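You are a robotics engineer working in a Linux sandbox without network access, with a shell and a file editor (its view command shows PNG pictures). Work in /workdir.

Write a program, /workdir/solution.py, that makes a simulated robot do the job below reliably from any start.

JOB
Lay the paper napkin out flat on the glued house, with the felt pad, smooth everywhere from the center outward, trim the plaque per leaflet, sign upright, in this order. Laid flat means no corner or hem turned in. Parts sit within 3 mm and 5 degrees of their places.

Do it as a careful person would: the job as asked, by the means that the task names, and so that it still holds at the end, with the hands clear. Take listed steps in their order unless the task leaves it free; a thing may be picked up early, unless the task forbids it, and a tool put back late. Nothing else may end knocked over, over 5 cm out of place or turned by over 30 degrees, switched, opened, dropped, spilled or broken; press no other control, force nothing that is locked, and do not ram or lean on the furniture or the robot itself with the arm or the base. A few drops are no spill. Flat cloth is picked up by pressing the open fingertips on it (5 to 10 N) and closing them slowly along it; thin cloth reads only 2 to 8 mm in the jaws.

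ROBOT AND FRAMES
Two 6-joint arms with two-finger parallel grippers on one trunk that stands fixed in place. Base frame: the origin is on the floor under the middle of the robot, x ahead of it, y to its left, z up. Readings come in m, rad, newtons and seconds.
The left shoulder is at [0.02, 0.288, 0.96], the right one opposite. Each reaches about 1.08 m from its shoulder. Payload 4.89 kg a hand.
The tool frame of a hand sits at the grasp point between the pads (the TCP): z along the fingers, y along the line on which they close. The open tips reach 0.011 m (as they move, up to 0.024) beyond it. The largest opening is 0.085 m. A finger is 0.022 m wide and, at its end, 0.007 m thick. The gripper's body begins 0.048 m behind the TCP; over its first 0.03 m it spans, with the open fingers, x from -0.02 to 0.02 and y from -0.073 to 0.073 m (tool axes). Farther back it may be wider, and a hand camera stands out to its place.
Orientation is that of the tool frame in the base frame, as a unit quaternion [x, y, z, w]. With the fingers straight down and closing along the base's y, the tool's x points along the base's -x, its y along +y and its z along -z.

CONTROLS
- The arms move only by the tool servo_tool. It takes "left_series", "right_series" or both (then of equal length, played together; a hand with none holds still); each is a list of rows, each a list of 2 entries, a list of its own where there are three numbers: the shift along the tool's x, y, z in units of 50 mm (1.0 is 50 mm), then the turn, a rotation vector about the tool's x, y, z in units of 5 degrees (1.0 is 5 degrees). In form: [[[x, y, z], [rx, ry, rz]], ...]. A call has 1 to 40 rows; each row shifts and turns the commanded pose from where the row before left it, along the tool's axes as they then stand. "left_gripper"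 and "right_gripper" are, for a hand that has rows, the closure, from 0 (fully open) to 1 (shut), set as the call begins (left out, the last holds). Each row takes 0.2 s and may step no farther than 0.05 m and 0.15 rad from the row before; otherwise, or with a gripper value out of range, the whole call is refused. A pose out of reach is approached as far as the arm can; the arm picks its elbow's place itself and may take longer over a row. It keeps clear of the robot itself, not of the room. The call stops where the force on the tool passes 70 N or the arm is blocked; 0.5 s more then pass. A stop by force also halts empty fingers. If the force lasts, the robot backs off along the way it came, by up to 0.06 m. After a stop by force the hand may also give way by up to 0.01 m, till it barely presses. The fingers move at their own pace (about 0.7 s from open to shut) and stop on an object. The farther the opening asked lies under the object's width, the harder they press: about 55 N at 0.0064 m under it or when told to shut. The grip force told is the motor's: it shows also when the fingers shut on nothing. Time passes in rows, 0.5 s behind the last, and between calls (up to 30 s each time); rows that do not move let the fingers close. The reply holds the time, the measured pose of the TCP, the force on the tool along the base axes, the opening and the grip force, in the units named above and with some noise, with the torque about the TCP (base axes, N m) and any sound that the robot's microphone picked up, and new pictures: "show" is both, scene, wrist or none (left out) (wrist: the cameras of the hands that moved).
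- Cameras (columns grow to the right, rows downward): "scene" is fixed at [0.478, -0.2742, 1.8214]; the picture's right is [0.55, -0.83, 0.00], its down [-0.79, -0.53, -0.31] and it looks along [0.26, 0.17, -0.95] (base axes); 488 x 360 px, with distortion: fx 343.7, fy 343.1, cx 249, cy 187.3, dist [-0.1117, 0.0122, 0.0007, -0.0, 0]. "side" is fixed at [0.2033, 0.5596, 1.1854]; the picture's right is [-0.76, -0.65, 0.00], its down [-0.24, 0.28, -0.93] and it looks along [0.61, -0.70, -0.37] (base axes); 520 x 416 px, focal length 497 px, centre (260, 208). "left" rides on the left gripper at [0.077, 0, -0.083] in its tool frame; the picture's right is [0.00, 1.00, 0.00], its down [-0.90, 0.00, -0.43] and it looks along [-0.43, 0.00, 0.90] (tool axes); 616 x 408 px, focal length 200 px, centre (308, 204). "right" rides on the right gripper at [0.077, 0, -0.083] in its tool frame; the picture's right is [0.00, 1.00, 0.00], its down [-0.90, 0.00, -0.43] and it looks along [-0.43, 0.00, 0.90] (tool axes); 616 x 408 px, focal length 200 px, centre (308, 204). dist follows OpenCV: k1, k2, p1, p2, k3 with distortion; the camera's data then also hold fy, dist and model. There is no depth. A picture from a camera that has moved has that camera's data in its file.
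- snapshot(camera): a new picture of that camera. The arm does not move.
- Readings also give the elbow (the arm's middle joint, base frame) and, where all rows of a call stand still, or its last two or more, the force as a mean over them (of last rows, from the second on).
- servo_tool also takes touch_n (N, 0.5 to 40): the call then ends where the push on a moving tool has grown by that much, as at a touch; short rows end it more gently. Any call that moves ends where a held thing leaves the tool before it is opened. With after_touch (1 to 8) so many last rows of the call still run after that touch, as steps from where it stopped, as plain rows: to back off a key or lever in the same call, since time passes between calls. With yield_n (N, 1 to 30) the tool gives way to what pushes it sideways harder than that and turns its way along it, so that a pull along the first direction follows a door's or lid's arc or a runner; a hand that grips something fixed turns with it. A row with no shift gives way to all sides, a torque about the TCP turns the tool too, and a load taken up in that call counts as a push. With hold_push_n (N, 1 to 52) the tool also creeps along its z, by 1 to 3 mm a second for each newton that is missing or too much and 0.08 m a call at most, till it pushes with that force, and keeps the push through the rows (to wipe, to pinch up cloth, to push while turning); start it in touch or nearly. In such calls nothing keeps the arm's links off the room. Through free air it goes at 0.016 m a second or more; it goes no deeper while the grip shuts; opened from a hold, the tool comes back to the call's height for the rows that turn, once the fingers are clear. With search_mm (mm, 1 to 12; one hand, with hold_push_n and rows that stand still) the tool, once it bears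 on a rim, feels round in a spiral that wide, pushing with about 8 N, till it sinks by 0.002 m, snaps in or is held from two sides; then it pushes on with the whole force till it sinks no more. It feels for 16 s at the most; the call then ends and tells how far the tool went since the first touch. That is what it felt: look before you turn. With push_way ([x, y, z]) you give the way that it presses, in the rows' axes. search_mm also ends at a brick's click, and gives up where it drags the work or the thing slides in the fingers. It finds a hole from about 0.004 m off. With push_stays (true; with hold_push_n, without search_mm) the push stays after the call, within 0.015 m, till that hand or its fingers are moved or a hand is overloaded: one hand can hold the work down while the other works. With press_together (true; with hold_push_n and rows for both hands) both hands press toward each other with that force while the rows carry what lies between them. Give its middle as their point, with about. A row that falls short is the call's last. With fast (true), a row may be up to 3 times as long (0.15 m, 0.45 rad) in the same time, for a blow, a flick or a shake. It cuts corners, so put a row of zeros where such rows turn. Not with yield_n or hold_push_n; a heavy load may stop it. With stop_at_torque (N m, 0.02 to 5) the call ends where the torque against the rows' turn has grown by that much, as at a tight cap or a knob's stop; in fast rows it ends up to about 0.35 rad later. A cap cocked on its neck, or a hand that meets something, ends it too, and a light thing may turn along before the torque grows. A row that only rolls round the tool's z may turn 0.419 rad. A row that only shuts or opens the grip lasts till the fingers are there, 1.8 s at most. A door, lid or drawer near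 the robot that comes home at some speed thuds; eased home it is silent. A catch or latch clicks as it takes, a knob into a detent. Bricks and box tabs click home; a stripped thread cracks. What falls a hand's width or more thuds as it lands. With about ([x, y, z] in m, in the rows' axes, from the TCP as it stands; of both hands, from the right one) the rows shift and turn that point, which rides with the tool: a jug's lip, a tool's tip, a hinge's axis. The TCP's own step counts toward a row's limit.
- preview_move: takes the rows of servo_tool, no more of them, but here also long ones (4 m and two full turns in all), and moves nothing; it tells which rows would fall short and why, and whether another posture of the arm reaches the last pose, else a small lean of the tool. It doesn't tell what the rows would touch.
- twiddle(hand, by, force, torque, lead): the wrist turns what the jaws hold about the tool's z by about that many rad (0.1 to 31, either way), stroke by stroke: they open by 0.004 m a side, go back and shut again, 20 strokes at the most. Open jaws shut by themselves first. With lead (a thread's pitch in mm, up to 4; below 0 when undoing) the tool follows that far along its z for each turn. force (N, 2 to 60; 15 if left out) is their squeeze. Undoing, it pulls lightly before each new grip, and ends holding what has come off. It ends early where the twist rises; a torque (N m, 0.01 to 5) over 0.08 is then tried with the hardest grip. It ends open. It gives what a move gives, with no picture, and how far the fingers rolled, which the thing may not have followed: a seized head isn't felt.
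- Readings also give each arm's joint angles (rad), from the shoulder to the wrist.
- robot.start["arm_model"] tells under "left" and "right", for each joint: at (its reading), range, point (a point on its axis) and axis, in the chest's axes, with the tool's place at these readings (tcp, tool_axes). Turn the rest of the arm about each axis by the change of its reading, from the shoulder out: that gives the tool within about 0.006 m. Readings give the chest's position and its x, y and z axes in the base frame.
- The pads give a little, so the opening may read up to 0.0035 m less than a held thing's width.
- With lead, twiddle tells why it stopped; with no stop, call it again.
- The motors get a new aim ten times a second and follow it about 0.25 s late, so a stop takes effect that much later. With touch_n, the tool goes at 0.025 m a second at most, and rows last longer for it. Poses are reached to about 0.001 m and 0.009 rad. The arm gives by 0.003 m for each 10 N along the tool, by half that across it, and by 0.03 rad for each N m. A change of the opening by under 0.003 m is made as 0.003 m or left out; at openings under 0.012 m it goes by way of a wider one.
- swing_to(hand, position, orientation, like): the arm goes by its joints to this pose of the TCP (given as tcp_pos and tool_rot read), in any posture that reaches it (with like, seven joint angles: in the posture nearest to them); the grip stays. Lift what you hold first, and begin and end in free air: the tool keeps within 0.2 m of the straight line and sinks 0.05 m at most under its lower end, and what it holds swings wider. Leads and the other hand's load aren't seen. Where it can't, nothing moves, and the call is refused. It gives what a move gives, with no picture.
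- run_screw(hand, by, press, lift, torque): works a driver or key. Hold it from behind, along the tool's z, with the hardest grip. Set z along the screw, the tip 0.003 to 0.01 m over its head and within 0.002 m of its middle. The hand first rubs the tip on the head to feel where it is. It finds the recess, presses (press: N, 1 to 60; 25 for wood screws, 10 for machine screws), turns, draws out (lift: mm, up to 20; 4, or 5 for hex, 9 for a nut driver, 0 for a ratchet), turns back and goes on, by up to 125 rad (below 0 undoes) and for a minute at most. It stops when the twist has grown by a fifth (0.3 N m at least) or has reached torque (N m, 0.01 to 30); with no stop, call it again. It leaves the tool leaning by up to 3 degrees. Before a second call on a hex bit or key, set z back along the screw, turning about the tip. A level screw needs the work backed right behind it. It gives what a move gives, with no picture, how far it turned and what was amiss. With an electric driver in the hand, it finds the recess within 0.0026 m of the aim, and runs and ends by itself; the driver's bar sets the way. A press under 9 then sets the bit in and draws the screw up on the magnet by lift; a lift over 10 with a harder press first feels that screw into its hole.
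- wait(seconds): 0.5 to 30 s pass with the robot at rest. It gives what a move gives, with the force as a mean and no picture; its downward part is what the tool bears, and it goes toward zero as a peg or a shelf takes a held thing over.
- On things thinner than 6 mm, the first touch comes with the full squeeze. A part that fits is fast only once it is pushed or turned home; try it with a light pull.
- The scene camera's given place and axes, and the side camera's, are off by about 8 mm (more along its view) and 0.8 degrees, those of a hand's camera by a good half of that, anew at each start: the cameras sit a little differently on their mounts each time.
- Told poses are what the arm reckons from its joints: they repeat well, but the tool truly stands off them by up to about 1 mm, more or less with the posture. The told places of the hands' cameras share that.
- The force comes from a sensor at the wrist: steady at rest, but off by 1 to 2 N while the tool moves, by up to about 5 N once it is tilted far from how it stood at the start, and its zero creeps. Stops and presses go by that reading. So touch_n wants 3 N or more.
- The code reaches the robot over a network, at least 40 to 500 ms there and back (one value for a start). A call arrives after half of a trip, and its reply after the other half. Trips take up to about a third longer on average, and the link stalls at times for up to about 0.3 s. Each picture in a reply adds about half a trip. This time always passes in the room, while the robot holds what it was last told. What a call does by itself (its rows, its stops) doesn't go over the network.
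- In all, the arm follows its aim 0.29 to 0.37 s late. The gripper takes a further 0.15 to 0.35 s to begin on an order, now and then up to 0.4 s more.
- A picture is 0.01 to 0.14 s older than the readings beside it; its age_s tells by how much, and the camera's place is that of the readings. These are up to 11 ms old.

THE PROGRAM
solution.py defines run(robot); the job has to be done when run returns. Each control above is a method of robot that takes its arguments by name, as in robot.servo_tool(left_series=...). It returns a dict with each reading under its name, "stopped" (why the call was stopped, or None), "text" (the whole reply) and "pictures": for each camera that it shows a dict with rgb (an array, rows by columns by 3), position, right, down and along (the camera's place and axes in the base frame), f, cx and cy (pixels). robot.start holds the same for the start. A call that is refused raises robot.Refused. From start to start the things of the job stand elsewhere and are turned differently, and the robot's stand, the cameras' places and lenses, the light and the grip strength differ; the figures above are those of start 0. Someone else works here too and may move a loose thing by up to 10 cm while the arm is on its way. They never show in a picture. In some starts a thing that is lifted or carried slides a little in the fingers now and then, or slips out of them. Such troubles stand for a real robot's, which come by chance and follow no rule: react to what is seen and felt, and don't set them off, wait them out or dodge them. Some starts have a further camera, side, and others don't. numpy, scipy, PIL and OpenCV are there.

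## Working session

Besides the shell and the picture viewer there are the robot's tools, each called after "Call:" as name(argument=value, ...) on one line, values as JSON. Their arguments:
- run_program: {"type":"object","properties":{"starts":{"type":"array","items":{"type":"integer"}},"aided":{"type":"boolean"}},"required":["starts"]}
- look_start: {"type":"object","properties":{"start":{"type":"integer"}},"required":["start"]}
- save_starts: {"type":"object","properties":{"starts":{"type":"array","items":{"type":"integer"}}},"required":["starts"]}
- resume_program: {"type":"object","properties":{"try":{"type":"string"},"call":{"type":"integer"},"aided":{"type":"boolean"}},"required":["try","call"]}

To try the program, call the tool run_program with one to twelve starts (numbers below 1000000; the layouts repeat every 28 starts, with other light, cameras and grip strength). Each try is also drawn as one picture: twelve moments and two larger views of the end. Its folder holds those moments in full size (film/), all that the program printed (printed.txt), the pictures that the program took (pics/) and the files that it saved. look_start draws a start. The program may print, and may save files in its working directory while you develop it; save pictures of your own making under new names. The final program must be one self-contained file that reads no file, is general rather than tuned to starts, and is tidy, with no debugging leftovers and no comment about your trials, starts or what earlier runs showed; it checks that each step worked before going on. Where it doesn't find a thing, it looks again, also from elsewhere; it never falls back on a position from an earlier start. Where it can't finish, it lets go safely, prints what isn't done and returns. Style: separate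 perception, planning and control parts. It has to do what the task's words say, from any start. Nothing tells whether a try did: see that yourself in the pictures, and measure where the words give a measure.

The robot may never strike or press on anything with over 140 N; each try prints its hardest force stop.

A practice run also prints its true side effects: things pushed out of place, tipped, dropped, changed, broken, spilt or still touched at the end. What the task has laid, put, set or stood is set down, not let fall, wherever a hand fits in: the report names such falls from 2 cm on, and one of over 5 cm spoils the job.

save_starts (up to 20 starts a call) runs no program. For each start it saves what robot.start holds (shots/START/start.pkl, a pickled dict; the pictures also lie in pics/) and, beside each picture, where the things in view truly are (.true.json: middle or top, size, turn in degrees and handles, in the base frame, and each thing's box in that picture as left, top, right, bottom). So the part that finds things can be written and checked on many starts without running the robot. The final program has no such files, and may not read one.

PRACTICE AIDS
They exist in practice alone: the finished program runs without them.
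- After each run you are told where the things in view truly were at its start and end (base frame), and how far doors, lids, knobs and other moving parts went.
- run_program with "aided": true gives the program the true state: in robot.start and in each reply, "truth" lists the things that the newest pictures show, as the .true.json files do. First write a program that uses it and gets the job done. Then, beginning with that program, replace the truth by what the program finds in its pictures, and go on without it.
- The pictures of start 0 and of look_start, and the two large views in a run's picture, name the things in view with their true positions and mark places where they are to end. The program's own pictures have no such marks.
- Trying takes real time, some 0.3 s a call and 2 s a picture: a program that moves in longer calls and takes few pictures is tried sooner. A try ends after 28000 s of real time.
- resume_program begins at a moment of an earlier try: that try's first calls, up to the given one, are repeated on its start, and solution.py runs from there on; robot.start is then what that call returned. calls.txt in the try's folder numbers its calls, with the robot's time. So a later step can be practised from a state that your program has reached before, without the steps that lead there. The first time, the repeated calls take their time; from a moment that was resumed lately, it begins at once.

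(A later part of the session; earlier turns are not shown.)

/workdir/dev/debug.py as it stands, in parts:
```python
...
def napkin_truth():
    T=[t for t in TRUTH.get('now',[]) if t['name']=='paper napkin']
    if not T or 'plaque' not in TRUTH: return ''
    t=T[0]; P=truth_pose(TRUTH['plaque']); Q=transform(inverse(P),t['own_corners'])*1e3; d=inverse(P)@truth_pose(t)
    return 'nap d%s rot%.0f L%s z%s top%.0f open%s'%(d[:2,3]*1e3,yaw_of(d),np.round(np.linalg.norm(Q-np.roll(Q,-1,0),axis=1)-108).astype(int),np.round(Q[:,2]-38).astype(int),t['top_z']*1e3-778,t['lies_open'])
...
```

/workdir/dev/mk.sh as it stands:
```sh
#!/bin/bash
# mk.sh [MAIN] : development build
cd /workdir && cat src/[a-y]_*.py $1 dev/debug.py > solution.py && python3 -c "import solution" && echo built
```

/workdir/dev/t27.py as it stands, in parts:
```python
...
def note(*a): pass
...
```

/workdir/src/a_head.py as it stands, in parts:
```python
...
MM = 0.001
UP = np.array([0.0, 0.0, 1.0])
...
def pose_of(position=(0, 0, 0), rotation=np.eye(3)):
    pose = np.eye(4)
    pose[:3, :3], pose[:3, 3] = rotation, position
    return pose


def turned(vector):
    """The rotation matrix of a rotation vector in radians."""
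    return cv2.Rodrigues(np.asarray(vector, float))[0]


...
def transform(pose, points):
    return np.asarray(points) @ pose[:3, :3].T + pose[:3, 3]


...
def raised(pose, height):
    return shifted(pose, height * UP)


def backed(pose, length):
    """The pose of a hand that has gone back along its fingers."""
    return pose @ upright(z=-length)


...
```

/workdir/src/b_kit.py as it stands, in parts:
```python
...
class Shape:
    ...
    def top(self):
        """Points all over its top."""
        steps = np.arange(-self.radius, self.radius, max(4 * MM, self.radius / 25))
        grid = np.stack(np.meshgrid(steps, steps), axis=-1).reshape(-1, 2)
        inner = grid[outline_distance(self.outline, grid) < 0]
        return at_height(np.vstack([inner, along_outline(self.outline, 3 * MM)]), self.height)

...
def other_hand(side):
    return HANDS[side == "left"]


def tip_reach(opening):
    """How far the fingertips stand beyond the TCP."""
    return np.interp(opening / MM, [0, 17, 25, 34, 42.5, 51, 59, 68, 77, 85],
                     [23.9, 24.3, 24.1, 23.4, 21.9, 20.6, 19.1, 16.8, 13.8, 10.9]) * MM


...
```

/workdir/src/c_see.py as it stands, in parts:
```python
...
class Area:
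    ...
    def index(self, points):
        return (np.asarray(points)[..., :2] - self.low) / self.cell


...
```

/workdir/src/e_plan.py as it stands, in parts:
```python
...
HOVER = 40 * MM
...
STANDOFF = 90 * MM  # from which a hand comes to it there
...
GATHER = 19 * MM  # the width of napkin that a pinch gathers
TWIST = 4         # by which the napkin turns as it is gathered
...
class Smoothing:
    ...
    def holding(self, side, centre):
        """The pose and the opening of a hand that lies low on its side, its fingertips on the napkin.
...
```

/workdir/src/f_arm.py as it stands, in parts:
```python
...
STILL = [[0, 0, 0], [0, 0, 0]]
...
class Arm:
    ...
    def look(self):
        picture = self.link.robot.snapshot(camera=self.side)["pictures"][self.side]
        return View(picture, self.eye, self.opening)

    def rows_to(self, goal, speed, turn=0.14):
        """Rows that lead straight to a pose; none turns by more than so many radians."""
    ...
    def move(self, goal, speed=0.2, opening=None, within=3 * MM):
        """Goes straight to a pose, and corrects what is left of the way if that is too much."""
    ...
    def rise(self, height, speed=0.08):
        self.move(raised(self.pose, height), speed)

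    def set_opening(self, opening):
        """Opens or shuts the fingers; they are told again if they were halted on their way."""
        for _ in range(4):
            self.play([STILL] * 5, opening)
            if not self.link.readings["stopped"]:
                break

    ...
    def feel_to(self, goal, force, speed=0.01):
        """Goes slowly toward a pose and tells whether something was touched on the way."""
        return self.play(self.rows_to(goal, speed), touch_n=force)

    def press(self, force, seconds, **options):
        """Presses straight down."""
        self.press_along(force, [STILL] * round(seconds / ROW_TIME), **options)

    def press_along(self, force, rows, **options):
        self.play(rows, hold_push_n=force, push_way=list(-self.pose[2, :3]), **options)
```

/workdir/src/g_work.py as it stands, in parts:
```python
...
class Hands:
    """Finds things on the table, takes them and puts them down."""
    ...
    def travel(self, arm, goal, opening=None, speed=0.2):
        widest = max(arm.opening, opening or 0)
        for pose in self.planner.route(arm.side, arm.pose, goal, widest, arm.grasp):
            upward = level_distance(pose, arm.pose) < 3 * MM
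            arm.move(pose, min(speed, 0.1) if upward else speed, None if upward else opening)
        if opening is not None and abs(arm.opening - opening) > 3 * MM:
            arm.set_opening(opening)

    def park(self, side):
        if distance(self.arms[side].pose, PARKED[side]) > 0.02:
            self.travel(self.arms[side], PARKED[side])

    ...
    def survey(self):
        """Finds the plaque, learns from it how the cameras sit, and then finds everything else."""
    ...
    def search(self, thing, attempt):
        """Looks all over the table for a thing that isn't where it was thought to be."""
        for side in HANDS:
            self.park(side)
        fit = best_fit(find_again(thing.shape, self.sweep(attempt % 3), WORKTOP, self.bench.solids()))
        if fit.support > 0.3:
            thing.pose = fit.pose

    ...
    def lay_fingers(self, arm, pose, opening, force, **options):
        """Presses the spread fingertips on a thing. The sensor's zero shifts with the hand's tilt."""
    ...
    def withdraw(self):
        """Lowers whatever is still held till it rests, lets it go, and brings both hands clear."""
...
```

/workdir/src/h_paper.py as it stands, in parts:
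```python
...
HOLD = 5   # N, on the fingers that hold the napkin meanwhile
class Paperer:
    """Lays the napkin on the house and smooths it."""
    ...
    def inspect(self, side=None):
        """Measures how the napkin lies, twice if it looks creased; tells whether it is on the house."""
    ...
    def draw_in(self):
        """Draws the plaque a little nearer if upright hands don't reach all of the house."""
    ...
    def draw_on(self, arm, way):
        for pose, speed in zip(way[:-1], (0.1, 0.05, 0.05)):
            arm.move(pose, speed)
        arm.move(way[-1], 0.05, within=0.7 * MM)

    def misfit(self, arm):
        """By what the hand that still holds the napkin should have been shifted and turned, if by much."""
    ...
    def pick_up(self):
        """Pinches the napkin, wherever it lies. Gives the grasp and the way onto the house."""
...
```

View /workdir/start0/pics/000_scene.png

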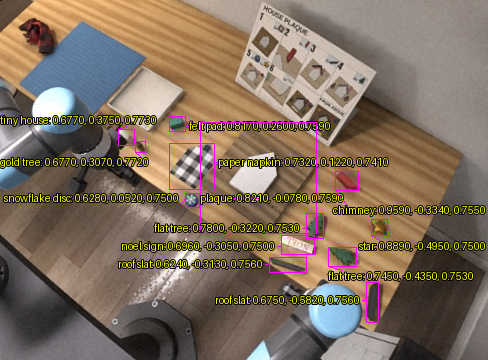

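```bash
cd /workdir; cat > dev/x_5.py <<'E'
VAR=[0]
def spread(self):
    grasp, (lifted, *way) = self.pick_up()
    arm = self.hands.arms[grasp.side]
    arm.move(lifted, 0.1)
    self.draw_on(arm, way)
    for _ in range(2):
        correction = self.misfit(arm)
        if correction is None:
            break
        for pose in (*way[-2::-1], raised(way[0], 15 * MM)):
            arm.move(pose, 0.05)
        way = [pose @ correction for pose in way]
        self.draw_on(arm, way)
    v=VAR[0]
    def st(tag):
        arm.look(); note('ST',tag,napkin_truth())
    st('held')
    holder=self.hands.arms[other_hand(arm.side)]
    if v in (1,2):
        pose, opening = self.plan.holding(holder.side, self.plan.CENTRE)
        off = raised(backed(pose, STANDOFF), HOVER)
        self.hands.travel(holder, off, opening, 0.15)
        self.hands.lay_fingers(holder, pose, opening, HOLD, push_stays=True); st('pin')
    if v==3:
        arm.move(raised(arm.pose,-6*MM),0.02,within=0.5*MM); st('low')
        arm.grasp=None
        for opening in (GATHER / 2, GATHER):
            arm.set_opening(opening); st('open')
    else:
        arm.feel_to(raised(arm.pose, -18 * MM), 3); st('touch')
        arm.press(4, 0.6); st('press')
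        arm.grasp = None
        for opening in (GATHER / 2, GATHER):
            if v==2:
                tip=transform(arm.pose,tip_reach(GATHER)*UP); R=turned(np.radians(4.5)*UP)
                goal=pose_of(tip-R@tip,R)@arm.pose
                arm.press_along(4,[STILL]+arm.rows_to(goal,0.05,turn=0.045),opening=opening)
            else: arm.press(4, 0.6, opening=opening)
            st('open')
    if v in (1,2):
        holder.rise(8*MM,0.02); holder.move(off,0.05); st('unpin')
    arm.rise(HOVER, 0.05); st('up')
    self.hands.park(holder.side)
    return arm.side
Paperer.spread=spread
def run(robot):
    global TWIST
    H=Hands(robot); H.survey(); rng=np.random.default_rng(int(robot.start['pictures']['left']['rgb'].astype(int).sum()))
    VAR[0]=rng.choice([0,1,1,2,2,3]); TWIST=8; note('VAR',VAR[0])
    try:
        P=Paperer(H); P.draw_in(); P.inspect(P.spread()); note('DONE')
    except Trouble as e: note('TROUBLE',e); print(e)
    H.withdraw()
E
dev/mk.sh dev/x_5.py
```

```text
built
```

Call:
run_program(starts=[112,113,115,116,117,118,120,123,140,141,145,146], aided=true)

```text
start 112: the program ran to its end; ended at 185 s after 98 calls; force stops 0; side effects: none; picture: runs/085_start112/film.png
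truly, at the start (base frame, m): paper napkin middle [0.732, 0.122, 0.741], its own corners [[0.664, 0.176, 0.74], [0.664, 0.068, 0.74], [0.772, 0.068, 0.74], [0.772, 0.176, 0.741]], 100% lying open; glued house top [0.809, -0.078, 0.778], turned -92.0 degrees; felt pad middle [0.817, 0.26, 0.759], turned 142.0 degrees; plaque middle [0.821, -0.078, 0.759], turned -92.0 degrees; roof slat middle [0.624, -0.313, 0.756], turned -74.0 degrees; roof slat middle [0.675, -0.582, 0.756], turned -158.0 degrees; chimney middle [0.959, -0.334, 0.755], turned -16.0 degrees; flat tree middle [0.78, -0.322, 0.753], turned -85.0 degrees; flat tree middle [0.745, -0.435, 0.753], turned 5.0 degrees; star middle [0.889, -0.495, 0.75], turned -143.0 degrees; snowflake disc middle [0.628, 0.052, 0.75], turned 174.0 degrees; noel sign middle [0.696, -0.305, 0.75], turned 103.0 degrees; gold tree middle [0.677, 0.307, 0.772], turned -180.0 degrees; tiny house middle [0.677, 0.375, 0.773], turned -84.0 degrees
truly, at the end (base frame, m): paper napkin middle [0.773, -0.077, 0.78], its own corners [[0.704, -0.024, 0.778], [0.707, -0.132, 0.778], [0.813, -0.126, 0.786], [0.812, -0.024, 0.784]], 100% lying open; glued house top [0.778, -0.078, 0.778], turned -92.0 degrees; felt pad middle [0.817, 0.26, 0.759], turned 142.0 degrees; plaque middle [0.79, -0.078, 0.759], turned -92.0 degrees; roof slat middle [0.624, -0.313, 0.756], turned -74.0 degrees; roof slat middle [0.675, -0.582, 0.756], turned -158.0 degrees; chimney middle [0.959, -0.334, 0.755], turned -16.0 degrees; flat tree middle [0.78, -0.322, 0.753], turned -85.0 degrees; flat tree middle [0.745, -0.435, 0.753], turned 5.0 degrees; star middle [0.889, -0.495, 0.75], turned -143.0 degrees; snowflake disc middle [0.628, 0.052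, 0.75], turned 174.0 degrees; noel sign middle [0.696, -0.305, 0.75], turned 103.0 degrees; favor base middle [0.675, 0.48, 0.753], turned -90.0 degrees; tiny house middle [0.677, 0.375, 0.773], turned -84.0 degrees; gold tree middle [0.677, 0.307, 0.772], turned -180.0 degrees

start 113: the program ran to its end; ended at 162 s after 94 calls; force stops 0; side effects: none; picture: runs/085_start113/film.png
truly, at the start (base frame, m): paper napkin middle [0.732, 0.222, 0.741], its own corners [[0.664, 0.276, 0.74], [0.664, 0.168, 0.74], [0.772, 0.168, 0.74], [0.773, 0.276, 0.741]], 100% lying open; glued house top [0.793, -0.001, 0.778], turned -95.0 degrees; felt pad middle [0.857, 0.266, 0.759], turned -132.0 degrees; plaque middle [0.805, -0.002, 0.759], turned -95.0 degrees; roof slat middle [0.87, -0.259, 0.756], turned 80.0 degrees; roof slat middle [0.719, -0.481, 0.756], turned 167.0 degrees; chimney middle [0.642, -0.357, 0.755], turned -8.0 degrees; flat tree middle [0.774, -0.243, 0.753], turned -72.0 degrees; flat tree middle [0.731, -0.349, 0.753], turned 28.0 degrees; star middle [0.673, -0.212, 0.75], turned -96.0 degrees; snowflake disc middle [0.72, 0.314, 0.75], turned -100.0 degrees; noel sign middle [0.952, -0.396, 0.75], turned 171.0 degrees; gold tree middle [0.677, 0.407, 0.772], turned 180.0 degrees; tiny house middle [0.677, 0.475, 0.773], turned -84.0 degrees
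truly, at the end (base frame, m): paper napkin middle [0.788, 0.002, 0.78], its own corners [[0.725, 0.06, 0.778], [0.718, -0.048, 0.778], [0.823, -0.051, 0.786], [0.832, 0.051, 0.782]], 100% lying open; glued house top [0.793, -0.001, 0.778], turned -95.0 degrees; felt pad middle [0.857, 0.266, 0.759], turned -132.0 degrees; plaque middle [0.805, -0.002, 0.759], turned -95.0 degrees; roof slat middle [0.87, -0.259, 0.756], turned 80.0 degrees; roof slat middle [0.719, -0.481, 0.756], turned 167.0 degrees; chimney middle [0.642, -0.357, 0.755], turned -8.0 degrees; flat tree middle [0.774, -0.243, 0.753], turned -72.0 degrees; flat tree middle [0.731, -0.349, 0.753], turned 28.0 degrees; star middle [0.673, -0.212, 0.75], turned -96.0 degrees; snowflake disc middle [0.72, 0.314, 0.75], turned -100.0 degrees; noel sign middle [0.952, -0.396, 0.75], turned 171.0 degrees; tiny house middle [0.677, 0.475, 0.773], turned -84.0 degrees; gold tree middle [0.677, 0.407, 0.772], turned 180.0 degrees; favor base middle [0.675, 0.58, 0.753], turned -90.0 degrees

start 115: the program ran to its end; ended at 198 s after 92 calls; force stops 0; side effects: none; picture: runs/085_start115/film.png
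truly, at the start (base frame, m): paper napkin middle [0.732, 0.222, 0.741], its own corners [[0.664, 0.276, 0.74], [0.664, 0.168, 0.74], [0.772, 0.168, 0.74], [0.773, 0.276, 0.741]], 100% lying open; glued house top [0.765, 0.014, 0.778], turned -89.0 degrees; felt pad middle [0.902, 0.368, 0.759], turned 14.0 degrees; plaque middle [0.777, 0.014, 0.759], turned -89.0 degrees; roof slat middle [0.832, -0.328, 0.756], turned 160.0 degrees; roof slat middle [0.716, -0.399, 0.756], turned -58.0 degrees; chimney middle [0.67, -0.194, 0.755], turned 4.0 degrees; flat tree middle [0.771, -0.221, 0.753], turned -179.0 degrees; flat tree middle [0.929, -0.195, 0.753], turned -35.0 degrees; star middle [0.84, -0.427, 0.75], turned 75.0 degrees; snowflake disc middle [0.64, 0.355, 0.75], turned 94.0 degrees; noel sign middle [0.682, -0.489, 0.75], turned 178.0 degrees; gold tree middle [0.677, 0.407, 0.772], turned 180.0 degrees; tiny house middle [0.677, 0.475, 0.773], turned -84.0 degrees
truly, at the end (base frame, m): paper napkin middle [0.76, 0.017, 0.78], its own corners [[0.691, 0.069, 0.778], [0.696, -0.039, 0.778], [0.801, -0.03, 0.783], [0.8, 0.069, 0.782]], 100% lying open; glued house top [0.765, 0.014, 0.778], turned -89.0 degrees; felt pad middle [0.902, 0.368, 0.759], turned 14.0 degrees; plaque middle [0.777, 0.014, 0.759], turned -89.0 degrees; roof slat middle [0.832, -0.328, 0.756], turned 160.0 degrees; roof slat middle [0.716, -0.399, 0.756], turned -58.0 degrees; chimney middle [0.67, -0.194, 0.755], turned 4.0 degrees; flat tree middle [0.771, -0.221, 0.753], turned -179.0 degrees; flat tree middle [0.929, -0.195, 0.753], turned -35.0 degrees; star middle [0.84, -0.427, 0.75], turned 75.0 degrees; snowflake disc middle [0.64, 0.355, 0.75], turned 94.0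 degrees; noel sign middle [0.682, -0.489, 0.75], turned 178.0 degrees; tiny house middle [0.677, 0.475, 0.773], turned -84.0 degrees; gold tree middle [0.677, 0.407, 0.772], turned 180.0 degrees; favor base middle [0.675, 0.58, 0.753], turned -90.0 degrees

start 116: the program ran to its end; ended at 166 s after 83 calls; force stops 0; side effects: none; picture: runs/085_start116/film.png
truly, at the start (base frame, m): paper napkin middle [0.732, 0.222, 0.741], its own corners [[0.664, 0.276, 0.74], [0.664, 0.168, 0.74], [0.772, 0.168, 0.74], [0.773, 0.276, 0.741]], 100% lying open; glued house top [0.797, -0.001, 0.778], turned -91.0 degrees; felt pad middle [0.797, 0.327, 0.759], turned 149.0 degrees; plaque middle [0.809, -0.002, 0.759], turned -91.0 degrees; roof slat middle [0.644, -0.235, 0.756], turned 111.0 degrees; roof slat middle [0.805, -0.454, 0.756], turned -83.0 degrees; chimney middle [0.682, -0.473, 0.755], turned 59.0 degrees; flat tree middle [0.928, -0.213, 0.753], turned -66.0 degrees; flat tree middle [0.891, -0.331, 0.753], turned 125.0 degrees; star middle [0.693, -0.367, 0.75], turned -150.0 degrees; snowflake disc middle [0.664, 0.339, 0.75], turned -132.0 degrees; noel sign middle [0.749, -0.261, 0.75], turned -117.0 degrees; gold tree middle [0.677, 0.407, 0.772], turned 180.0 degrees; tiny house middle [0.677, 0.475, 0.773], turned -84.0 degrees
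truly, at the end (base frame, m): paper napkin middle [0.793, 0.0, 0.78], its own corners [[0.725, 0.053, 0.778], [0.726, -0.055, 0.778], [0.832, -0.051, 0.785], [0.834, 0.052, 0.779]], 100% lying open; glued house top [0.797, -0.001, 0.778], turned -91.0 degrees; felt pad middle [0.797, 0.327, 0.759], turned 149.0 degrees; plaque middle [0.809, -0.002, 0.759], turned -91.0 degrees; roof slat middle [0.644, -0.235, 0.756], turned 111.0 degrees; roof slat middle [0.805, -0.454, 0.756], turned -83.0 degrees; chimney middle [0.682, -0.473, 0.755], turned 59.0 degrees; flat tree middle [0.928, -0.213, 0.753], turned -66.0 degrees; flat tree middle [0.891, -0.331, 0.753], turned 125.0 degrees; star middle [0.693, -0.367, 0.75], turned -150.0 degrees; snowflake disc middle [0.664, 0.339, 0.75], turned -132.0 degrees; noel sign middle [0.749, -0.261, 0.75], turned -117.0 degrees; tiny house middle [0.677, 0.475, 0.773], turned -84.0 degrees; gold tree middle [0.677, 0.407, 0.772], turned 180.0 degrees; favor base middle [0.675, 0.58, 0.753], turned -90.0 degrees

start 117: the program ran to its end; ended at 126 s after 71 calls; force stops 0; side effects: none; picture: runs/085_start117/film.png
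truly, at the start (base frame, m): paper napkin middle [0.732, 0.222, 0.741], its own corners [[0.664, 0.276, 0.74], [0.664, 0.168, 0.74], [0.772, 0.168, 0.74], [0.772, 0.276, 0.741]], 100% lying open; glued house top [0.753, 0.013, 0.778], turned -92.0 degrees; felt pad middle [0.85, 0.347, 0.759], turned 143.0 degrees; plaque middle [0.765, 0.012, 0.759], turned -92.0 degrees; roof slat middle [0.633, -0.207, 0.756], turned -87.0 degrees; roof slat middle [0.778, -0.456, 0.756], turned -169.0 degrees; chimney middle [0.709, -0.346, 0.755], turned -44.0 degrees; flat tree middle [0.773, -0.192, 0.753], turned -178.0 degrees; flat tree middle [0.884, -0.365, 0.753], turned 95.0 degrees; star middle [0.885, -0.197, 0.75], turned -171.0 degrees; snowflake disc middle [0.726, 0.335, 0.75], turned 167.0 degrees; noel sign middle [0.692, -0.2, 0.75], turned -87.0 degrees; gold tree middle [0.677, 0.407, 0.772], turned -180.0 degrees
truly, at the end (base frame, m): paper napkin middle [0.749, 0.012, 0.78], its own corners [[0.683, 0.068, 0.778], [0.68, -0.04, 0.778], [0.788, -0.04, 0.778], [0.791, 0.06, 0.778]], 100% lying open; glued house top [0.753, 0.013, 0.778], turned -92.0 degrees; felt pad middle [0.85, 0.347, 0.759], turned 143.0 degrees; plaque middle [0.765, 0.012, 0.759], turned -92.0 degrees; roof slat middle [0.633, -0.207, 0.756], turned -87.0 degrees; roof slat middle [0.778, -0.456, 0.756], turned -169.0 degrees; chimney middle [0.709, -0.346, 0.755], turned -44.0 degrees; flat tree middle [0.773, -0.192, 0.753], turned -178.0 degrees; flat tree middle [0.884, -0.365, 0.753], turned 95.0 degrees; star middle [0.885, -0.197, 0.75], turned -171.0 degrees; snowflake disc middle [0.726, 0.335, 0.75], turned 167.0 degrees; noel sign middle [0.692, -0.2, 0.75],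 turned -87.0 degrees; tiny house middle [0.677, 0.475, 0.773], turned -84.0 degrees; gold tree middle [0.677, 0.407, 0.772], turned -180.0 degrees; favor base middle [0.675, 0.58, 0.753], turned -90.0 degrees

start 118: the program ran to its end; ended at 134 s after 78 calls; force stops 0; side effects: none; picture: runs/085_start118/film.png
truly, at the start (base frame, m): paper napkin middle [0.732, 0.222, 0.741], its own corners [[0.664, 0.276, 0.74], [0.664, 0.168, 0.74], [0.772, 0.168, 0.74], [0.773, 0.276, 0.741]], 100% lying open; glued house top [0.78, 0.021, 0.778], turned -91.0 degrees; felt pad middle [0.873, 0.216, 0.759], turned 81.0 degrees; plaque middle [0.792, 0.02, 0.759], turned -91.0 degrees; roof slat middle [0.711, -0.258, 0.756], turned -85.0 degrees; roof slat middle [0.683, -0.412, 0.756], turned -92.0 degrees; chimney middle [0.835, -0.45, 0.755], turned -145.0 degrees; flat tree middle [0.815, -0.188, 0.753], turned 85.0 degrees; flat tree middle [0.627, -0.365, 0.753], turned 178.0 degrees; star middle [0.993, -0.17, 0.75], turned 5.0 degrees; snowflake disc middle [0.816, 0.322, 0.75], turned 162.0 degrees; noel sign middle [0.932, -0.369, 0.75], turned -169.0 degrees; gold tree middle [0.677, 0.407, 0.772], turned 180.0 degrees; tiny house middle [0.677, 0.475, 0.773], turned -84.0 degrees
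truly, at the end (base frame, m): paper napkin middle [0.774, 0.021, 0.78], its own corners [[0.706, 0.074, 0.778], [0.708, -0.034, 0.778], [0.816, -0.028, 0.778], [0.814, 0.072, 0.779]], 100% lying open; glued house top [0.78, 0.021, 0.778], turned -91.0 degrees; felt pad middle [0.924, 0.236, 0.759], turned 79.0 degrees; plaque middle [0.792, 0.02, 0.759], turned -91.0 degrees; roof slat middle [0.711, -0.258, 0.756], turned -85.0 degrees; roof slat middle [0.683, -0.412, 0.756], turned -92.0 degrees; chimney middle [0.835, -0.45, 0.755], turned -145.0 degrees; flat tree middle [0.815, -0.188, 0.753], turned 85.0 degrees; flat tree middle [0.627, -0.365, 0.753], turned 178.0 degrees; star middle [0.993, -0.17, 0.75], turned 5.0 degrees; snowflake disc middle [0.816, 0.322, 0.75], turned 162.0 degrees; noel sign middle [0.932, -0.369, 0.75], turned -169.0 degrees; tiny house middle [0.677, 0.475, 0.773], turned -84.0 degrees; gold tree middle [0.677, 0.407, 0.772], turned 180.0 degrees; favor base middle [0.675, 0.58, 0.753], turned -90.0 degrees

start 120: the program ran to its end; ended at 142 s after 81 calls; force stops 0; side effects: none; picture: runs/085_start120/film.png
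truly, at the start (base frame, m): paper napkin middle [0.732, 0.222, 0.741], its own corners [[0.664, 0.276, 0.74], [0.664, 0.168, 0.74], [0.772, 0.168, 0.74], [0.773, 0.276, 0.741]], 100% lying open; glued house top [0.775, 0.0, 0.778], turned -90.0 degrees; felt pad middle [0.786, 0.362, 0.759], turned -101.0 degrees; plaque middle [0.787, 0.0, 0.759], turned -90.0 degrees; roof slat middle [0.937, -0.246, 0.756], turned 132.0 degrees; roof slat middle [0.867, -0.412, 0.756], turned -168.0 degrees; chimney middle [0.724, -0.301, 0.755], turned -180.0 degrees; flat tree middle [0.774, -0.197, 0.753], turned 175.0 degrees; flat tree middle [0.785, -0.304, 0.753], turned -1.0 degrees; star middle [0.647, -0.288, 0.75], turned -20.0 degrees; snowflake disc middle [0.907, 0.202, 0.75], turned -117.0 degrees; noel sign middle [0.679, -0.18, 0.75], turned -20.0 degrees; gold tree middle [0.677, 0.407, 0.772], turned 180.0 degrees; tiny house middle [0.677, 0.475, 0.773], turned -84.0 degrees
truly, at the end (base frame, m): paper napkin middle [0.772, -0.001, 0.78], its own corners [[0.703, 0.05, 0.778], [0.708, -0.057, 0.779], [0.812, -0.05, 0.785], [0.811, 0.052, 0.781]], 100% lying open; glued house top [0.775, 0.0, 0.778], turned -90.0 degrees; felt pad middle [0.786, 0.362, 0.759], turned -101.0 degrees; plaque middle [0.787, 0.0, 0.759], turned -90.0 degrees; roof slat middle [0.937, -0.246, 0.756], turned 132.0 degrees; roof slat middle [0.867, -0.412, 0.756], turned -168.0 degrees; chimney middle [0.724, -0.301, 0.755], turned -180.0 degrees; flat tree middle [0.774, -0.197, 0.753], turned 175.0 degrees; flat tree middle [0.785, -0.304, 0.753], turned -1.0 degrees; star middle [0.647, -0.288, 0.75], turned -20.0 degrees; snowflake disc middle [0.907, 0.202, 0.75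], turned -117.0 degrees; noel sign middle [0.679, -0.18, 0.75], turned -20.0 degrees; tiny house middle [0.677, 0.475, 0.773], turned -84.0 degrees; gold tree middle [0.677, 0.407, 0.772], turned 180.0 degrees; favor base middle [0.675, 0.58, 0.753], turned -90.0 degrees

start 123: the program ran to its end; ended at 134 s after 80 calls; force stops 0; side effects: none; picture: runs/085_start123/film.png
truly, at the start (base frame, m): paper napkin middle [0.732, 0.172, 0.741], its own corners [[0.664, 0.226, 0.74], [0.664, 0.118, 0.74], [0.772, 0.118, 0.74], [0.772, 0.226, 0.741]], 100% lying open; glued house top [0.781, -0.043, 0.778], turned -89.0 degrees; felt pad middle [0.904, 0.295, 0.759], turned -116.0 degrees; plaque middle [0.793, -0.043, 0.759], turned -89.0 degrees; roof slat middle [0.642, -0.283, 0.756], turned -102.0 degrees; roof slat middle [0.899, -0.447, 0.756], turned 148.0 degrees; chimney middle [0.679, -0.514, 0.755], turned -179.0 degrees; flat tree middle [0.772, -0.264, 0.753], turned -176.0 degrees; flat tree middle [0.88, -0.252, 0.753], turned -179.0 degrees; star middle [0.646, -0.425, 0.75], turned -101.0 degrees; snowflake disc middle [0.664, 0.284, 0.75], turned -62.0 degrees; noel sign middle [0.71, -0.354, 0.75], turned 95.0 degrees; gold tree middle [0.677, 0.357, 0.772], turned -180.0 degrees
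truly, at the end (base frame, m): paper napkin middle [0.778, -0.044, 0.78], its own corners [[0.706, 0.003, 0.778], [0.717, -0.104, 0.779], [0.821, -0.091, 0.785], [0.814, 0.01, 0.783]], 100% lying open; glued house top [0.781, -0.043, 0.778], turned -89.0 degrees; felt pad middle [0.904, 0.295, 0.759], turned -116.0 degrees; plaque middle [0.793, -0.043, 0.759], turned -89.0 degrees; roof slat middle [0.642, -0.283, 0.756], turned -102.0 degrees; roof slat middle [0.899, -0.447, 0.756], turned 148.0 degrees; chimney middle [0.679, -0.514, 0.755], turned -179.0 degrees; flat tree middle [0.772, -0.264, 0.753], turned -176.0 degrees; flat tree middle [0.88, -0.252, 0.753], turned -179.0 degrees; star middle [0.646, -0.425, 0.75], turned -101.0 degrees; snowflake disc middle [0.664, 0.284, 0.75], turned -62.0 degrees; noel sign middle [0.71, -0.354, 0.75], turned 95.0 degrees; tiny house middle [0.677, 0.425, 0.773], turned -84.0 degrees; favor base middle [0.675, 0.53, 0.753], turned -90.0 degrees; gold tree middle [0.677, 0.357, 0.772], turned -180.0 degrees

start 140: the program ran to its end; ended at 195 s after 100 calls; force stops 0; side effects: none; picture: runs/085_start140/film.png
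truly, at the start (base frame, m): paper napkin middle [0.732, 0.122, 0.741], its own corners [[0.664, 0.176, 0.74], [0.664, 0.068, 0.74], [0.772, 0.068, 0.74], [0.772, 0.176, 0.741]], 100% lying open; glued house top [0.809, -0.078, 0.778], turned -92.0 degrees; felt pad middle [0.817, 0.26, 0.759], turned 142.0 degrees; plaque middle [0.821, -0.078, 0.759], turned -92.0 degrees; roof slat middle [0.624, -0.313, 0.756], turned -74.0 degrees; roof slat middle [0.675, -0.582, 0.756], turned -158.0 degrees; chimney middle [0.959, -0.334, 0.755], turned -16.0 degrees; flat tree middle [0.78, -0.322, 0.753], turned -85.0 degrees; flat tree middle [0.745, -0.435, 0.753], turned 5.0 degrees; star middle [0.889, -0.495, 0.75], turned -143.0 degrees; snowflake disc middle [0.628, 0.052, 0.75], turned 174.0 degrees; noel sign middle [0.696, -0.305, 0.75], turned 103.0 degrees; gold tree middle [0.677, 0.307, 0.772], turned -180.0 degrees; tiny house middle [0.677, 0.375, 0.773], turned -84.0 degrees
truly, at the end (base frame, m): paper napkin middle [0.777, -0.094, 0.78], its own corners [[0.705, -0.046, 0.778], [0.715, -0.153, 0.777], [0.823, -0.141, 0.778], [0.812, -0.043, 0.787]], 100% lying open; glued house top [0.781, -0.084, 0.778], turned -94.0 degrees; felt pad middle [0.817, 0.26, 0.759], turned 142.0 degrees; plaque middle [0.793, -0.085, 0.759], turned -94.0 degrees; roof slat middle [0.624, -0.313, 0.756], turned -74.0 degrees; roof slat middle [0.675, -0.582, 0.756], turned -158.0 degrees; chimney middle [0.959, -0.334, 0.755], turned -16.0 degrees; flat tree middle [0.78, -0.322, 0.753], turned -85.0 degrees; flat tree middle [0.745, -0.435, 0.753], turned 5.0 degrees; star middle [0.889, -0.495, 0.75], turned -143.0 degrees; snowflake disc middle [0.628, 0.052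, 0.75], turned 174.0 degrees; noel sign middle [0.696, -0.305, 0.75], turned 103.0 degrees; favor base middle [0.675, 0.48, 0.753], turned -90.0 degrees; tiny house middle [0.677, 0.375, 0.773], turned -84.0 degrees; gold tree middle [0.677, 0.307, 0.772], turned -180.0 degrees

start 141: the program ran to its end; ended at 161 s after 92 calls; force stops 0; side effects: none; picture: runs/085_start141/film.png
truly, at the start (base frame, m): paper napkin middle [0.732, 0.222, 0.741], its own corners [[0.664, 0.276, 0.74], [0.664, 0.168, 0.74], [0.772, 0.168, 0.74], [0.773, 0.276, 0.741]], 100% lying open; glued house top [0.793, -0.001, 0.778], turned -95.0 degrees; felt pad middle [0.857, 0.266, 0.759], turned -132.0 degrees; plaque middle [0.805, -0.002, 0.759], turned -95.0 degrees; roof slat middle [0.87, -0.259, 0.756], turned 80.0 degrees; roof slat middle [0.719, -0.481, 0.756], turned 167.0 degrees; chimney middle [0.642, -0.357, 0.755], turned -8.0 degrees; flat tree middle [0.774, -0.243, 0.753], turned -72.0 degrees; flat tree middle [0.731, -0.349, 0.753], turned 28.0 degrees; star middle [0.673, -0.212, 0.75], turned -96.0 degrees; snowflake disc middle [0.72, 0.314, 0.75], turned -100.0 degrees; noel sign middle [0.952, -0.396, 0.75], turned 171.0 degrees; gold tree middle [0.677, 0.407, 0.772], turned 180.0 degrees
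truly, at the end (base frame, m): paper napkin middle [0.789, 0.001, 0.781], its own corners [[0.724, 0.057, 0.778], [0.721, -0.051, 0.778], [0.828, -0.05, 0.784], [0.831, 0.051, 0.784]], 100% lying open; glued house top [0.793, -0.001, 0.778], turned -95.0 degrees; felt pad middle [0.857, 0.266, 0.759], turned -132.0 degrees; plaque middle [0.805, -0.002, 0.759], turned -95.0 degrees; roof slat middle [0.87, -0.259, 0.756], turned 80.0 degrees; roof slat middle [0.719, -0.481, 0.756], turned 167.0 degrees; chimney middle [0.642, -0.357, 0.755], turned -8.0 degrees; flat tree middle [0.774, -0.243, 0.753], turned -72.0 degrees; flat tree middle [0.731, -0.349, 0.753], turned 28.0 degrees; star middle [0.673, -0.212, 0.75], turned -96.0 degrees; snowflake disc middle [0.72, 0.314, 0.75], turned -100.0 degrees; noel sign middle [0.952, -0.396, 0.75], turned 171.0 degrees; tiny house middle [0.677, 0.475, 0.773], turned -84.0 degrees; gold tree middle [0.677, 0.407, 0.772], turned 180.0 degrees; favor base middle [0.675, 0.58, 0.753], turned -90.0 degrees

start 145: the program ran to its end; ended at 170 s after 91 calls; force stops 0; side effects: none; picture: runs/085_start145/film.png
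truly, at the start (base frame, m): paper napkin middle [0.732, 0.222, 0.741], its own corners [[0.664, 0.276, 0.74], [0.664, 0.168, 0.74], [0.772, 0.168, 0.74], [0.773, 0.276, 0.741]], 100% lying open; glued house top [0.753, 0.012, 0.778], turned -92.0 degrees; felt pad middle [0.85, 0.346, 0.759], turned 143.0 degrees; plaque middle [0.765, 0.012, 0.759], turned -92.0 degrees; roof slat middle [0.633, -0.208, 0.756], turned -87.0 degrees; roof slat middle [0.778, -0.456, 0.756], turned -169.0 degrees; chimney middle [0.709, -0.346, 0.755], turned -44.0 degrees; flat tree middle [0.773, -0.193, 0.753], turned -178.0 degrees; flat tree middle [0.883, -0.365, 0.753], turned 95.0 degrees; star middle [0.885, -0.197, 0.75], turned -171.0 degrees; snowflake disc middle [0.726, 0.334, 0.75], turned 167.0 degrees; noel sign middle [0.692, -0.2, 0.75], turned -87.0 degrees; gold tree middle [0.677, 0.407, 0.772], turned 180.0 degrees
truly, at the end (base frame, m): paper napkin middle [0.747, 0.015, 0.78], its own corners [[0.68, 0.069, 0.778], [0.681, -0.039, 0.778], [0.785, -0.036, 0.778], [0.788, 0.067, 0.784]], 100% lying open; glued house top [0.753, 0.012, 0.778], turned -92.0 degrees; felt pad middle [0.85, 0.346, 0.759], turned 143.0 degrees; plaque middle [0.765, 0.012, 0.759], turned -92.0 degrees; roof slat middle [0.633, -0.208, 0.756], turned -87.0 degrees; roof slat middle [0.778, -0.456, 0.756], turned -169.0 degrees; chimney middle [0.709, -0.346, 0.755], turned -44.0 degrees; flat tree middle [0.773, -0.193, 0.753], turned -178.0 degrees; flat tree middle [0.883, -0.365, 0.753], turned 95.0 degrees; star middle [0.885, -0.197, 0.75], turned -171.0 degrees; snowflake disc middle [0.726, 0.334, 0.75], turned 167.0 degrees; noel sign middle [0.692, -0.2, 0.75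], turned -87.0 degrees; tiny house middle [0.677, 0.475, 0.773], turned -84.0 degrees; gold tree middle [0.677, 0.407, 0.772], turned 180.0 degrees; favor base middle [0.675, 0.58, 0.753], turned -90.0 degrees

start 146: the program ran to its end; ended at 176 s after 92 calls; force stops 0; side effects: none; picture: runs/085_start146/film.png
truly, at the start (base frame, m): paper napkin middle [0.732, 0.222, 0.741], its own corners [[0.664, 0.276, 0.74], [0.664, 0.168, 0.74], [0.772, 0.168, 0.74], [0.773, 0.276, 0.741]], 100% lying open; glued house top [0.78, 0.021, 0.778], turned -91.0 degrees; felt pad middle [0.873, 0.216, 0.759], turned 81.0 degrees; plaque middle [0.792, 0.02, 0.759], turned -91.0 degrees; roof slat middle [0.711, -0.258, 0.756], turned -85.0 degrees; roof slat middle [0.683, -0.412, 0.756], turned -92.0 degrees; chimney middle [0.835, -0.45, 0.755], turned -145.0 degrees; flat tree middle [0.815, -0.188, 0.753], turned 85.0 degrees; flat tree middle [0.627, -0.365, 0.753], turned 178.0 degrees; star middle [0.993, -0.17, 0.75], turned 5.0 degrees; snowflake disc middle [0.816, 0.322, 0.75], turned 162.0 degrees; noel sign middle [0.932, -0.369, 0.75], turned -169.0 degrees; gold tree middle [0.677, 0.407, 0.772], turned 180.0 degrees; tiny house middle [0.677, 0.475, 0.773], turned -84.0 degrees
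truly, at the end (base frame, m): paper napkin middle [0.776, 0.023, 0.78], its own corners [[0.706, 0.074, 0.778], [0.715, -0.033, 0.778], [0.816, -0.026, 0.786], [0.814, 0.076, 0.784]], 100% lying open; glued house top [0.78, 0.021, 0.778], turned -91.0 degrees; felt pad middle [0.925, 0.224, 0.759], turned 83.0 degrees; plaque middle [0.792, 0.02, 0.759], turned -91.0 degrees; roof slat middle [0.711, -0.258, 0.756], turned -85.0 degrees; roof slat middle [0.683, -0.412, 0.756], turned -92.0 degrees; chimney middle [0.835, -0.45, 0.755], turned -145.0 degrees; flat tree middle [0.815, -0.188, 0.753], turned 85.0 degrees; flat tree middle [0.627, -0.365, 0.753], turned 178.0 degrees; star middle [0.993, -0.17, 0.75], turned 5.0 degrees; snowflake disc middle [0.816, 0.322, 0.75], turned 162.0 degrees; noel sign middle [0.932, -0.369, 0.75], turned -169.0 degrees; tiny house middle [0.677, 0.475, 0.773], turned -84.0 degrees; gold tree middle [0.677, 0.407, 0.772], turned 180.0 degrees; favor base middle [0.675, 0.58, 0.753], turned -90.0 degrees
```

```bash
cd /workdir; cat > dev/st.py <<'E'
import sys,re,glob
rows=[]
for d in sorted(glob.glob('/workdir/runs/'+sys.argv[1])):
    out=[]; v=''
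    for l in open(d+'/notes.txt'):
        w=l.split(); tag=w[2]
        if tag=='VAR': v=' '.join(w[3:])
        if tag in('TROUBLE','STOP','SLIP'): out.append(tag)
        m=re.search(r'nap d\[\s*(\S+)\s+(\S+?)\s*\] rot(\S+) L\[([^]]*)\] z\[([^]]*)\] top(\S+) open(\S+)',l)
        if m and tag in('ST','HELD'): out.append('%s(%.0f,%.0f,%s|%d t%s)'%(w[3][:3] if tag=='ST' else 'H',float(m[1]),float(m[2]),m[3],sum(map(int,m[4].split())),m[6]))
        if tag=='PRINT': out.append('P'+re.sub(r' 0.0 \| 0.0 0.0','',l[l.index('('):].strip()))
    rows.append((v,d[-3:],' '.join(out)))
for r in sorted(rows): print(*r)
E
python3 dev/st.py '085*'
```

```text
1 112 H(-1,1,-3|-13 t19) H(-1,1,3|-11 t19) hel(-1,1,3|-11 t19) pin(-0,1,3|-11 t18) tou(-0,0,3|-12 t14) pre(-0,0,3|-12 t13) ope(-1,-0,3|-11 t13) ope(-2,-1,3|-10 t13) unp(-1,-1,2|-11 t13) up(-2,-1,3|-8 t10) P(-2.0 0.2 3.3)
1 116 H(-0,2,0|-13 t19) hel(-0,2,0|-13 t19) pin(-1,2,1|-12 t19) tou(-1,2,0|-11 t14) pre(-1,2,0|-11 t14) ope(-1,1,0|-11 t15) ope(-2,-0,0|-11 t12) unp(-1,-0,-0|-9 t12) up(-2,0,1|-6 t10) P(-1.3 1.3 1.0)
1 123 H(1,3,4|-13 t20) hel(1,3,4|-13 t20) pin(1,3,4|-14 t18) tou(1,3,4|-13 t14) pre(1,3,4|-13 t13) ope(1,2,4|-16 t13) ope(0,1,3|-14 t9) unp(0,2,3|-12 t9) up(-0,1,4|-10 t8) P(-0.8 2.6 3.5)
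1 141 H(-2,2,-0|-12 t17) H(-2,2,3|-12 t17) hel(-2,2,3|-12 t17) pin(-2,2,3|-10 t17) tou(-2,2,3|-9 t12) pre(-2,2,3|-10 t12) ope(-3,1,4|-9 t14) ope(-3,0,4|-7 t11) unp(-3,0,4|-6 t11) up(-3,1,3|-9 t11) P(-2.0 0.9 3.2)
2 113 H(2,2,4|-13 t19) H(-2,1,1|-12 t18) hel(-2,1,1|-11 t18) pin(-2,1,1|-13 t17) tou(-2,0,1|-10 t13) pre(-2,0,1|-10 t13) ope(-2,-0,1|-12 t14) ope(-3,-1,0|-15 t14) unp(-2,-0,1|-12 t15) up(-3,-1,1|-10 t10) P(-2.7 0.0 0.3)
2 115 H(1,4,5|-14 t19) H(-4,2,2|-17 t19) hel(-4,2,2|-17 t19) pin(-3,2,1|-14 t18) tou(-4,1,0|-14 t14) pre(-4,1,0|-14 t14) ope(-4,1,0|-17 t16) ope(-4,0,0|-16 t13) unp(-3,-0,-1|-18 t13) up(-4,0,1|-10 t12) P(-3.7 0.3 -0.3)
2 120 H(0,3,2|-12 t20) hel(0,3,2|-12 t20) pin(0,2,3|-12 t19) tou(0,3,3|-10 t14) pre(0,3,3|-10 t14) ope(0,2,3|-18 t18) ope(1,1,1|-15 t13) unp(1,1,1|-12 t13) up(0,2,2|-11 t10) P(0.7 2.3 1.5)
2 145 H(2,3,3|-13 t20) H(-2,-0,2|-12 t20) hel(-2,-0,2|-12 t20) pin(-3,-0,2|-13 t20) tou(-3,-0,2|-10 t15) pre(-3,-1,2|-11 t15) ope(-3,-1,2|-11 t15) ope(-3,-1,1|-12 t14) unp(-3,-1,0|-12 t15) up(-3,-2,1|-9 t10) P(-4.0 -1.3 0.7)
2 146 H(1,5,5|-19 t18) H(-3,2,4|-18 t17) hel(-3,2,4|-18 t17) pin(-3,2,4|-16 t17) tou(-3,2,4|-16 t13) pre(-3,2,4|-16 t13) ope(-3,1,4|-18 t14) ope(-4,1,3|-21 t14) unp(-4,0,3|-21 t14) up(-4,1,4|-13 t11) P(-3.4 0.5 3.0)
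3 117 H(0,2,1|-13 t20) hel(0,2,1|-13 t20) low(0,2,1|-10 t15) ope(1,0,0|-8 t15) ope(1,0,0|-8 t15) up(1,0,0|-8 t15) P(2.0 1.0 0.0)
3 118 H(-1,2,-2|-16 t21) H(-2,-0,2|-17 t21) hel(-2,-0,2|-17 t21) low(-2,0,3|-12 t16) ope(-2,-1,2|-8 t14) ope(-2,-1,2|-8 t14) up(-2,-1,2|-8 t14) P(-0.3 -2.3 0.8)
3 140 H(-4,3,-2|-13 t17) H(-0,2,4|-11 t17) hel(-0,2,4|-11 t17) low(0,2,4|-11 t12) ope(7,2,9|-10 t12) ope(8,1,10|-9 t11) up(8,1,10|-10 t12) P(7.8 1.8 7.5)
```

```bash
cd /workdir; grep -n -A62 '^class Print' src/c_see.py; cat dev/lib.py
```

```text
488:class Print:
489-    """The napkin's pattern as it showed on the table, by which it is found again on the house."""
490-    AREA = Area((-54 * MM, -84 * MM), (54 * MM, 84 * MM), 1 * MM)
491-    SEARCH = Area((-76 * MM, -106 * MM), (76 * MM, 106 * MM), 1 * MM)
492-
493-    def __init__(self, view, pose):
494-        self.pattern = self.tones(view, pose, self.AREA)
495-        self.depth = -outline_distance(GABLE, self.AREA.spots).reshape(self.pattern.shape)
496-
497-    @staticmethod
498-    def tones(view, pose, area):
499-        face = sample(view.rgb[..., 1], view.pixels_of(area, pose @ upright(z=NAPKIN.height)))
500-        return cv2.GaussianBlur(np.log(face + 30), (0, 0), 1.5)
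501-
502-    def match(self, view, guess, mask):
503-        scores = cv2.matchTemplate(self.tones(view, guess, self.SEARCH), self.pattern, cv2.TM_CCOEFF_NORMED,
504-                                   mask=np.float32(mask))
505-        scores = cv2.resize(np.nan_to_num(scores, posinf=0), None, fx=3, fy=3, interpolation=cv2.INTER_CUBIC)
506-        row, column = np.array(np.unravel_index(scores.argmax(), scores.shape)) - len(scores) // 2
507-        return Fit(guess @ upright(column * MM / 3, row * MM / 3), float(scores.max()), 0)
508-
509-    def find(self, view, guess, below=np.inf):
510-        """Where the napkin lies near a pose, judged by what shows of it below some y.
511-
512-        The support tells how well its pattern shows.
513-        """
514-        shown = sample(view.clear(15), view.pixels_of(self.AREA, guess)) > 0
515-        mask = shown & (self.depth > 2 * MM) & (self.AREA.points[..., 1] < below)
516-        if mask.mean() < 0.15:
517-            return Fit(guess, 0.0, 0)
518-        for yaws in (np.arange(-24, 25, 3), np.arange(-2, 2.1, 0.25)):
519-            fit = best_fit(self.match(view, guess @ upright(yaw=yaw), mask) for yaw in yaws)
520-            guess = fit.pose
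521-        return fit
522-
523-    def flaw(self, view, pose):
524-        """How much the worst patch of the napkin differs from its pattern; a fold gives about 1."""
525-        inside = self.depth > 5 * MM
526-        seen, known = ((tones - tones[inside].mean()) / tones[inside].std()
527-                       for tones in (self.tones(view, pose, self.AREA), self.pattern))
528-        span = np.ones((9, 9), np.uint8)
529-        beyond = np.maximum(seen - cv2.dilate(known, span), cv2.erode(known, span) - seen)
530-        return ndimage.uniform_filter(np.maximum(beyond, 0) * inside, 9).max() / np.ptp(known[inside])
531-
532-
533-def survey_clutter(views, known, plaque):
534-    """Points on top of whatever stands about besides the known things, and points of bare table.
535-
536-    What hides the table from most views stands on it: if slim it is taken to be tall, if broad to
537-    be low, and behind the plaque it is the leaflet, which leans back. A cabinet adjoins the table's
538-    near right corner.
539-    """
540-    area = Area((0.48, -0.85), (1.20, 0.65), 5 * MM)
541-    levels = np.array([0, 10, 20]) * MM
542-    shown, bare = np.zeros((2, len(levels), *area.points.shape[:2]))
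543-    for view in views:
544-        clear = view.clear(6, known)
545-        wood = cv2.erode(view.likeness("table"), np.ones((3, 3), np.uint8)) * clear
546-        for level, z in enumerate(levels):
547-            pixels = view.pixels_of(area, upright(z=TABLE + z))
548-            shown[level] += sample(clear, pixels) > 0
549-            bare[level] += sample(wood, pixels) > 0.5
550-    x, y = np.moveaxis(area.points, 2, 0)
import glob as _g
exec(''.join(open(f).read() for f in sorted(_g.glob('/workdir/src/[a-e]_*.py')))+open('/workdir/dev/data.py').read())
import time
def mkviews(D):
    eyes={}; V=[]
    for e in D['log']:
        h=e['side']
        if h not in eyes: eyes[h]=Eye(inverse(e['tool'])@camera_pose(e['picture']))
        v=View(e['picture'],eyes[h],e['opening']); v.tag=e['tag']; v.side=h; V.append(v)
    for h in eyes: eyes[h].wood=table_tint([v for v in V if v.side==h and v.tag=='survey'])
    return eyes,V
def err(shape,p,T):
    d=inverse(T)@p; per=360/shape.symmetry
    return d[:2,3]*1e3,(yaw_of(d)+per/2)%per-per/2
def calibrated(D,show=False):
    eyes,V=mkviews(D); P={}; I=np.eye(4)
    f=sightings(HOUSE,[v for v in V if v.tag=='survey'],WORKTOP,count=2)[0]
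    for h in HANDS:
        g=fit_pose([(HOUSE,I)],f.pose,[v for v in V if v.side==h and v.tag=='calib'],searches=(16,8,4,2),calibrate=True)
        g=fit_pose([(HOUSE,I),(BOARD,I)],g.pose,[v for v in V if v.side==h and v.tag in('calib','survey')],searches=(4,2,2),calibrate=True)
        P[h]=g.pose; T=[T for s,T in D['things'] if s is HOUSE][0]
        if show: print(h,eyes[h].wood.round(2),'%.2f %.2f'%(f.support,g.support),'cam',(eyes[h].error[:3,3]*1e3).round(1),np.degrees(turn_of(eyes[h].error)).round(2),'house',np.round(g.pose[:2,3]*1e3-T[:2,3]*1e3,1),'%.2f'%err(HOUSE,g.pose,T)[1])
    return eyes,V,P
def cached(d):
    import os
    if not os.path.exists(d+'/cal.pkl'):
        D=load(d); eyes,V,P=calibrated(D); pickle.dump(({h:eyes[h].error for h in eyes},P),open(d+'/cal.pkl','wb'))
    D=load(d); eyes,V=mkviews(D); E,P=pickle.load(open(d+'/cal.pkl','rb'))
    for h in eyes: eyes[h].error=E[h]
    return D,eyes,V,P
def overlay(v,things,s=2,mask=True):
    im=cv2.resize(v.rgb[...,::-1].astype(np.uint8),None,fx=s,fy=s,interpolation=cv2.INTER_CUBIC); cl=v.clear()
    if mask:
        c,_=cv2.findContours(cv2.resize(v.clear(0),None,fx=s,fy=s,interpolation=cv2.INTER_NEAREST),cv2.RETR_LIST,cv2.CHAIN_APPROX_NONE); cv2.drawContours(im,c,-1,(0,255,255),1)
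    for sh,T in things:
        for p in contour(sh,T,v,cl)[1]: cv2.circle(im,tuple(np.round((p*s-0.5)*16).astype(int)),12,(255,0,255),-1,shift=4)
    return im
def sheet(ims,cols,name='v/a.png'):
    H=max(i.shape[0] for i in ims); W=max(i.shape[1] for i in ims); M=np.zeros((-(-len(ims)//cols)*H,cols*W,3),np.uint8)
    for k,i in enumerate(ims): M[k//cols*H:k//cols*H+i.shape[0],k%cols*W:k%cols*W+i.shape[1]]=i if i.ndim==3 else i[...,None]
    cv2.imwrite('/workdir/'+name,M)
SHAPES={s.name:s for s in NAMES.values()}
def logviews(d):
    V=[]
    for e in pickle.load(open(glob.glob('/workdir/runs/'+d)[0]+'/log.pkl','rb')):
        v=View.__new__(View); t=e['told']
        View.__init__(v,dict(rgb=cv2.imdecode(e['rgb'],1),position=t[:3,3],right=t[:3,0],down=t[:3,1],along=t[:3,2],f=e['f'],cx=e['c'][0],cy=e['c'][1]),Eye(**e['eye']),e['opening'])
        v.side=e['side']; v.truth=e['truth']; v.held=e['held']; V.append(v)
    return V
class logviews:
    def __init__(s,d): s.L=pickle.load(open(glob.glob('/workdir/runs/'+d)[0]+'/log.pkl','rb'))
    def __len__(s): return len(s.L)
    def __getitem__(s,i):
        if isinstance(i,slice): return [s[k] for k in range(*i.indices(len(s.L)))]
        e=s.L[i]; v=View.__new__(View); t=e['told']
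        View.__init__(v,dict(rgb=cv2.imdecode(e['rgb'],1),position=t[:3,3],right=t[:3,0],down=t[:3,1],along=t[:3,2],f=e['f'],cx=e['c'][0],cy=e['c'][1]),Eye(**e['eye']),e['opening'])
        v.side=e['side']; v.truth=e['truth']; v.held=e['held']; return v
```

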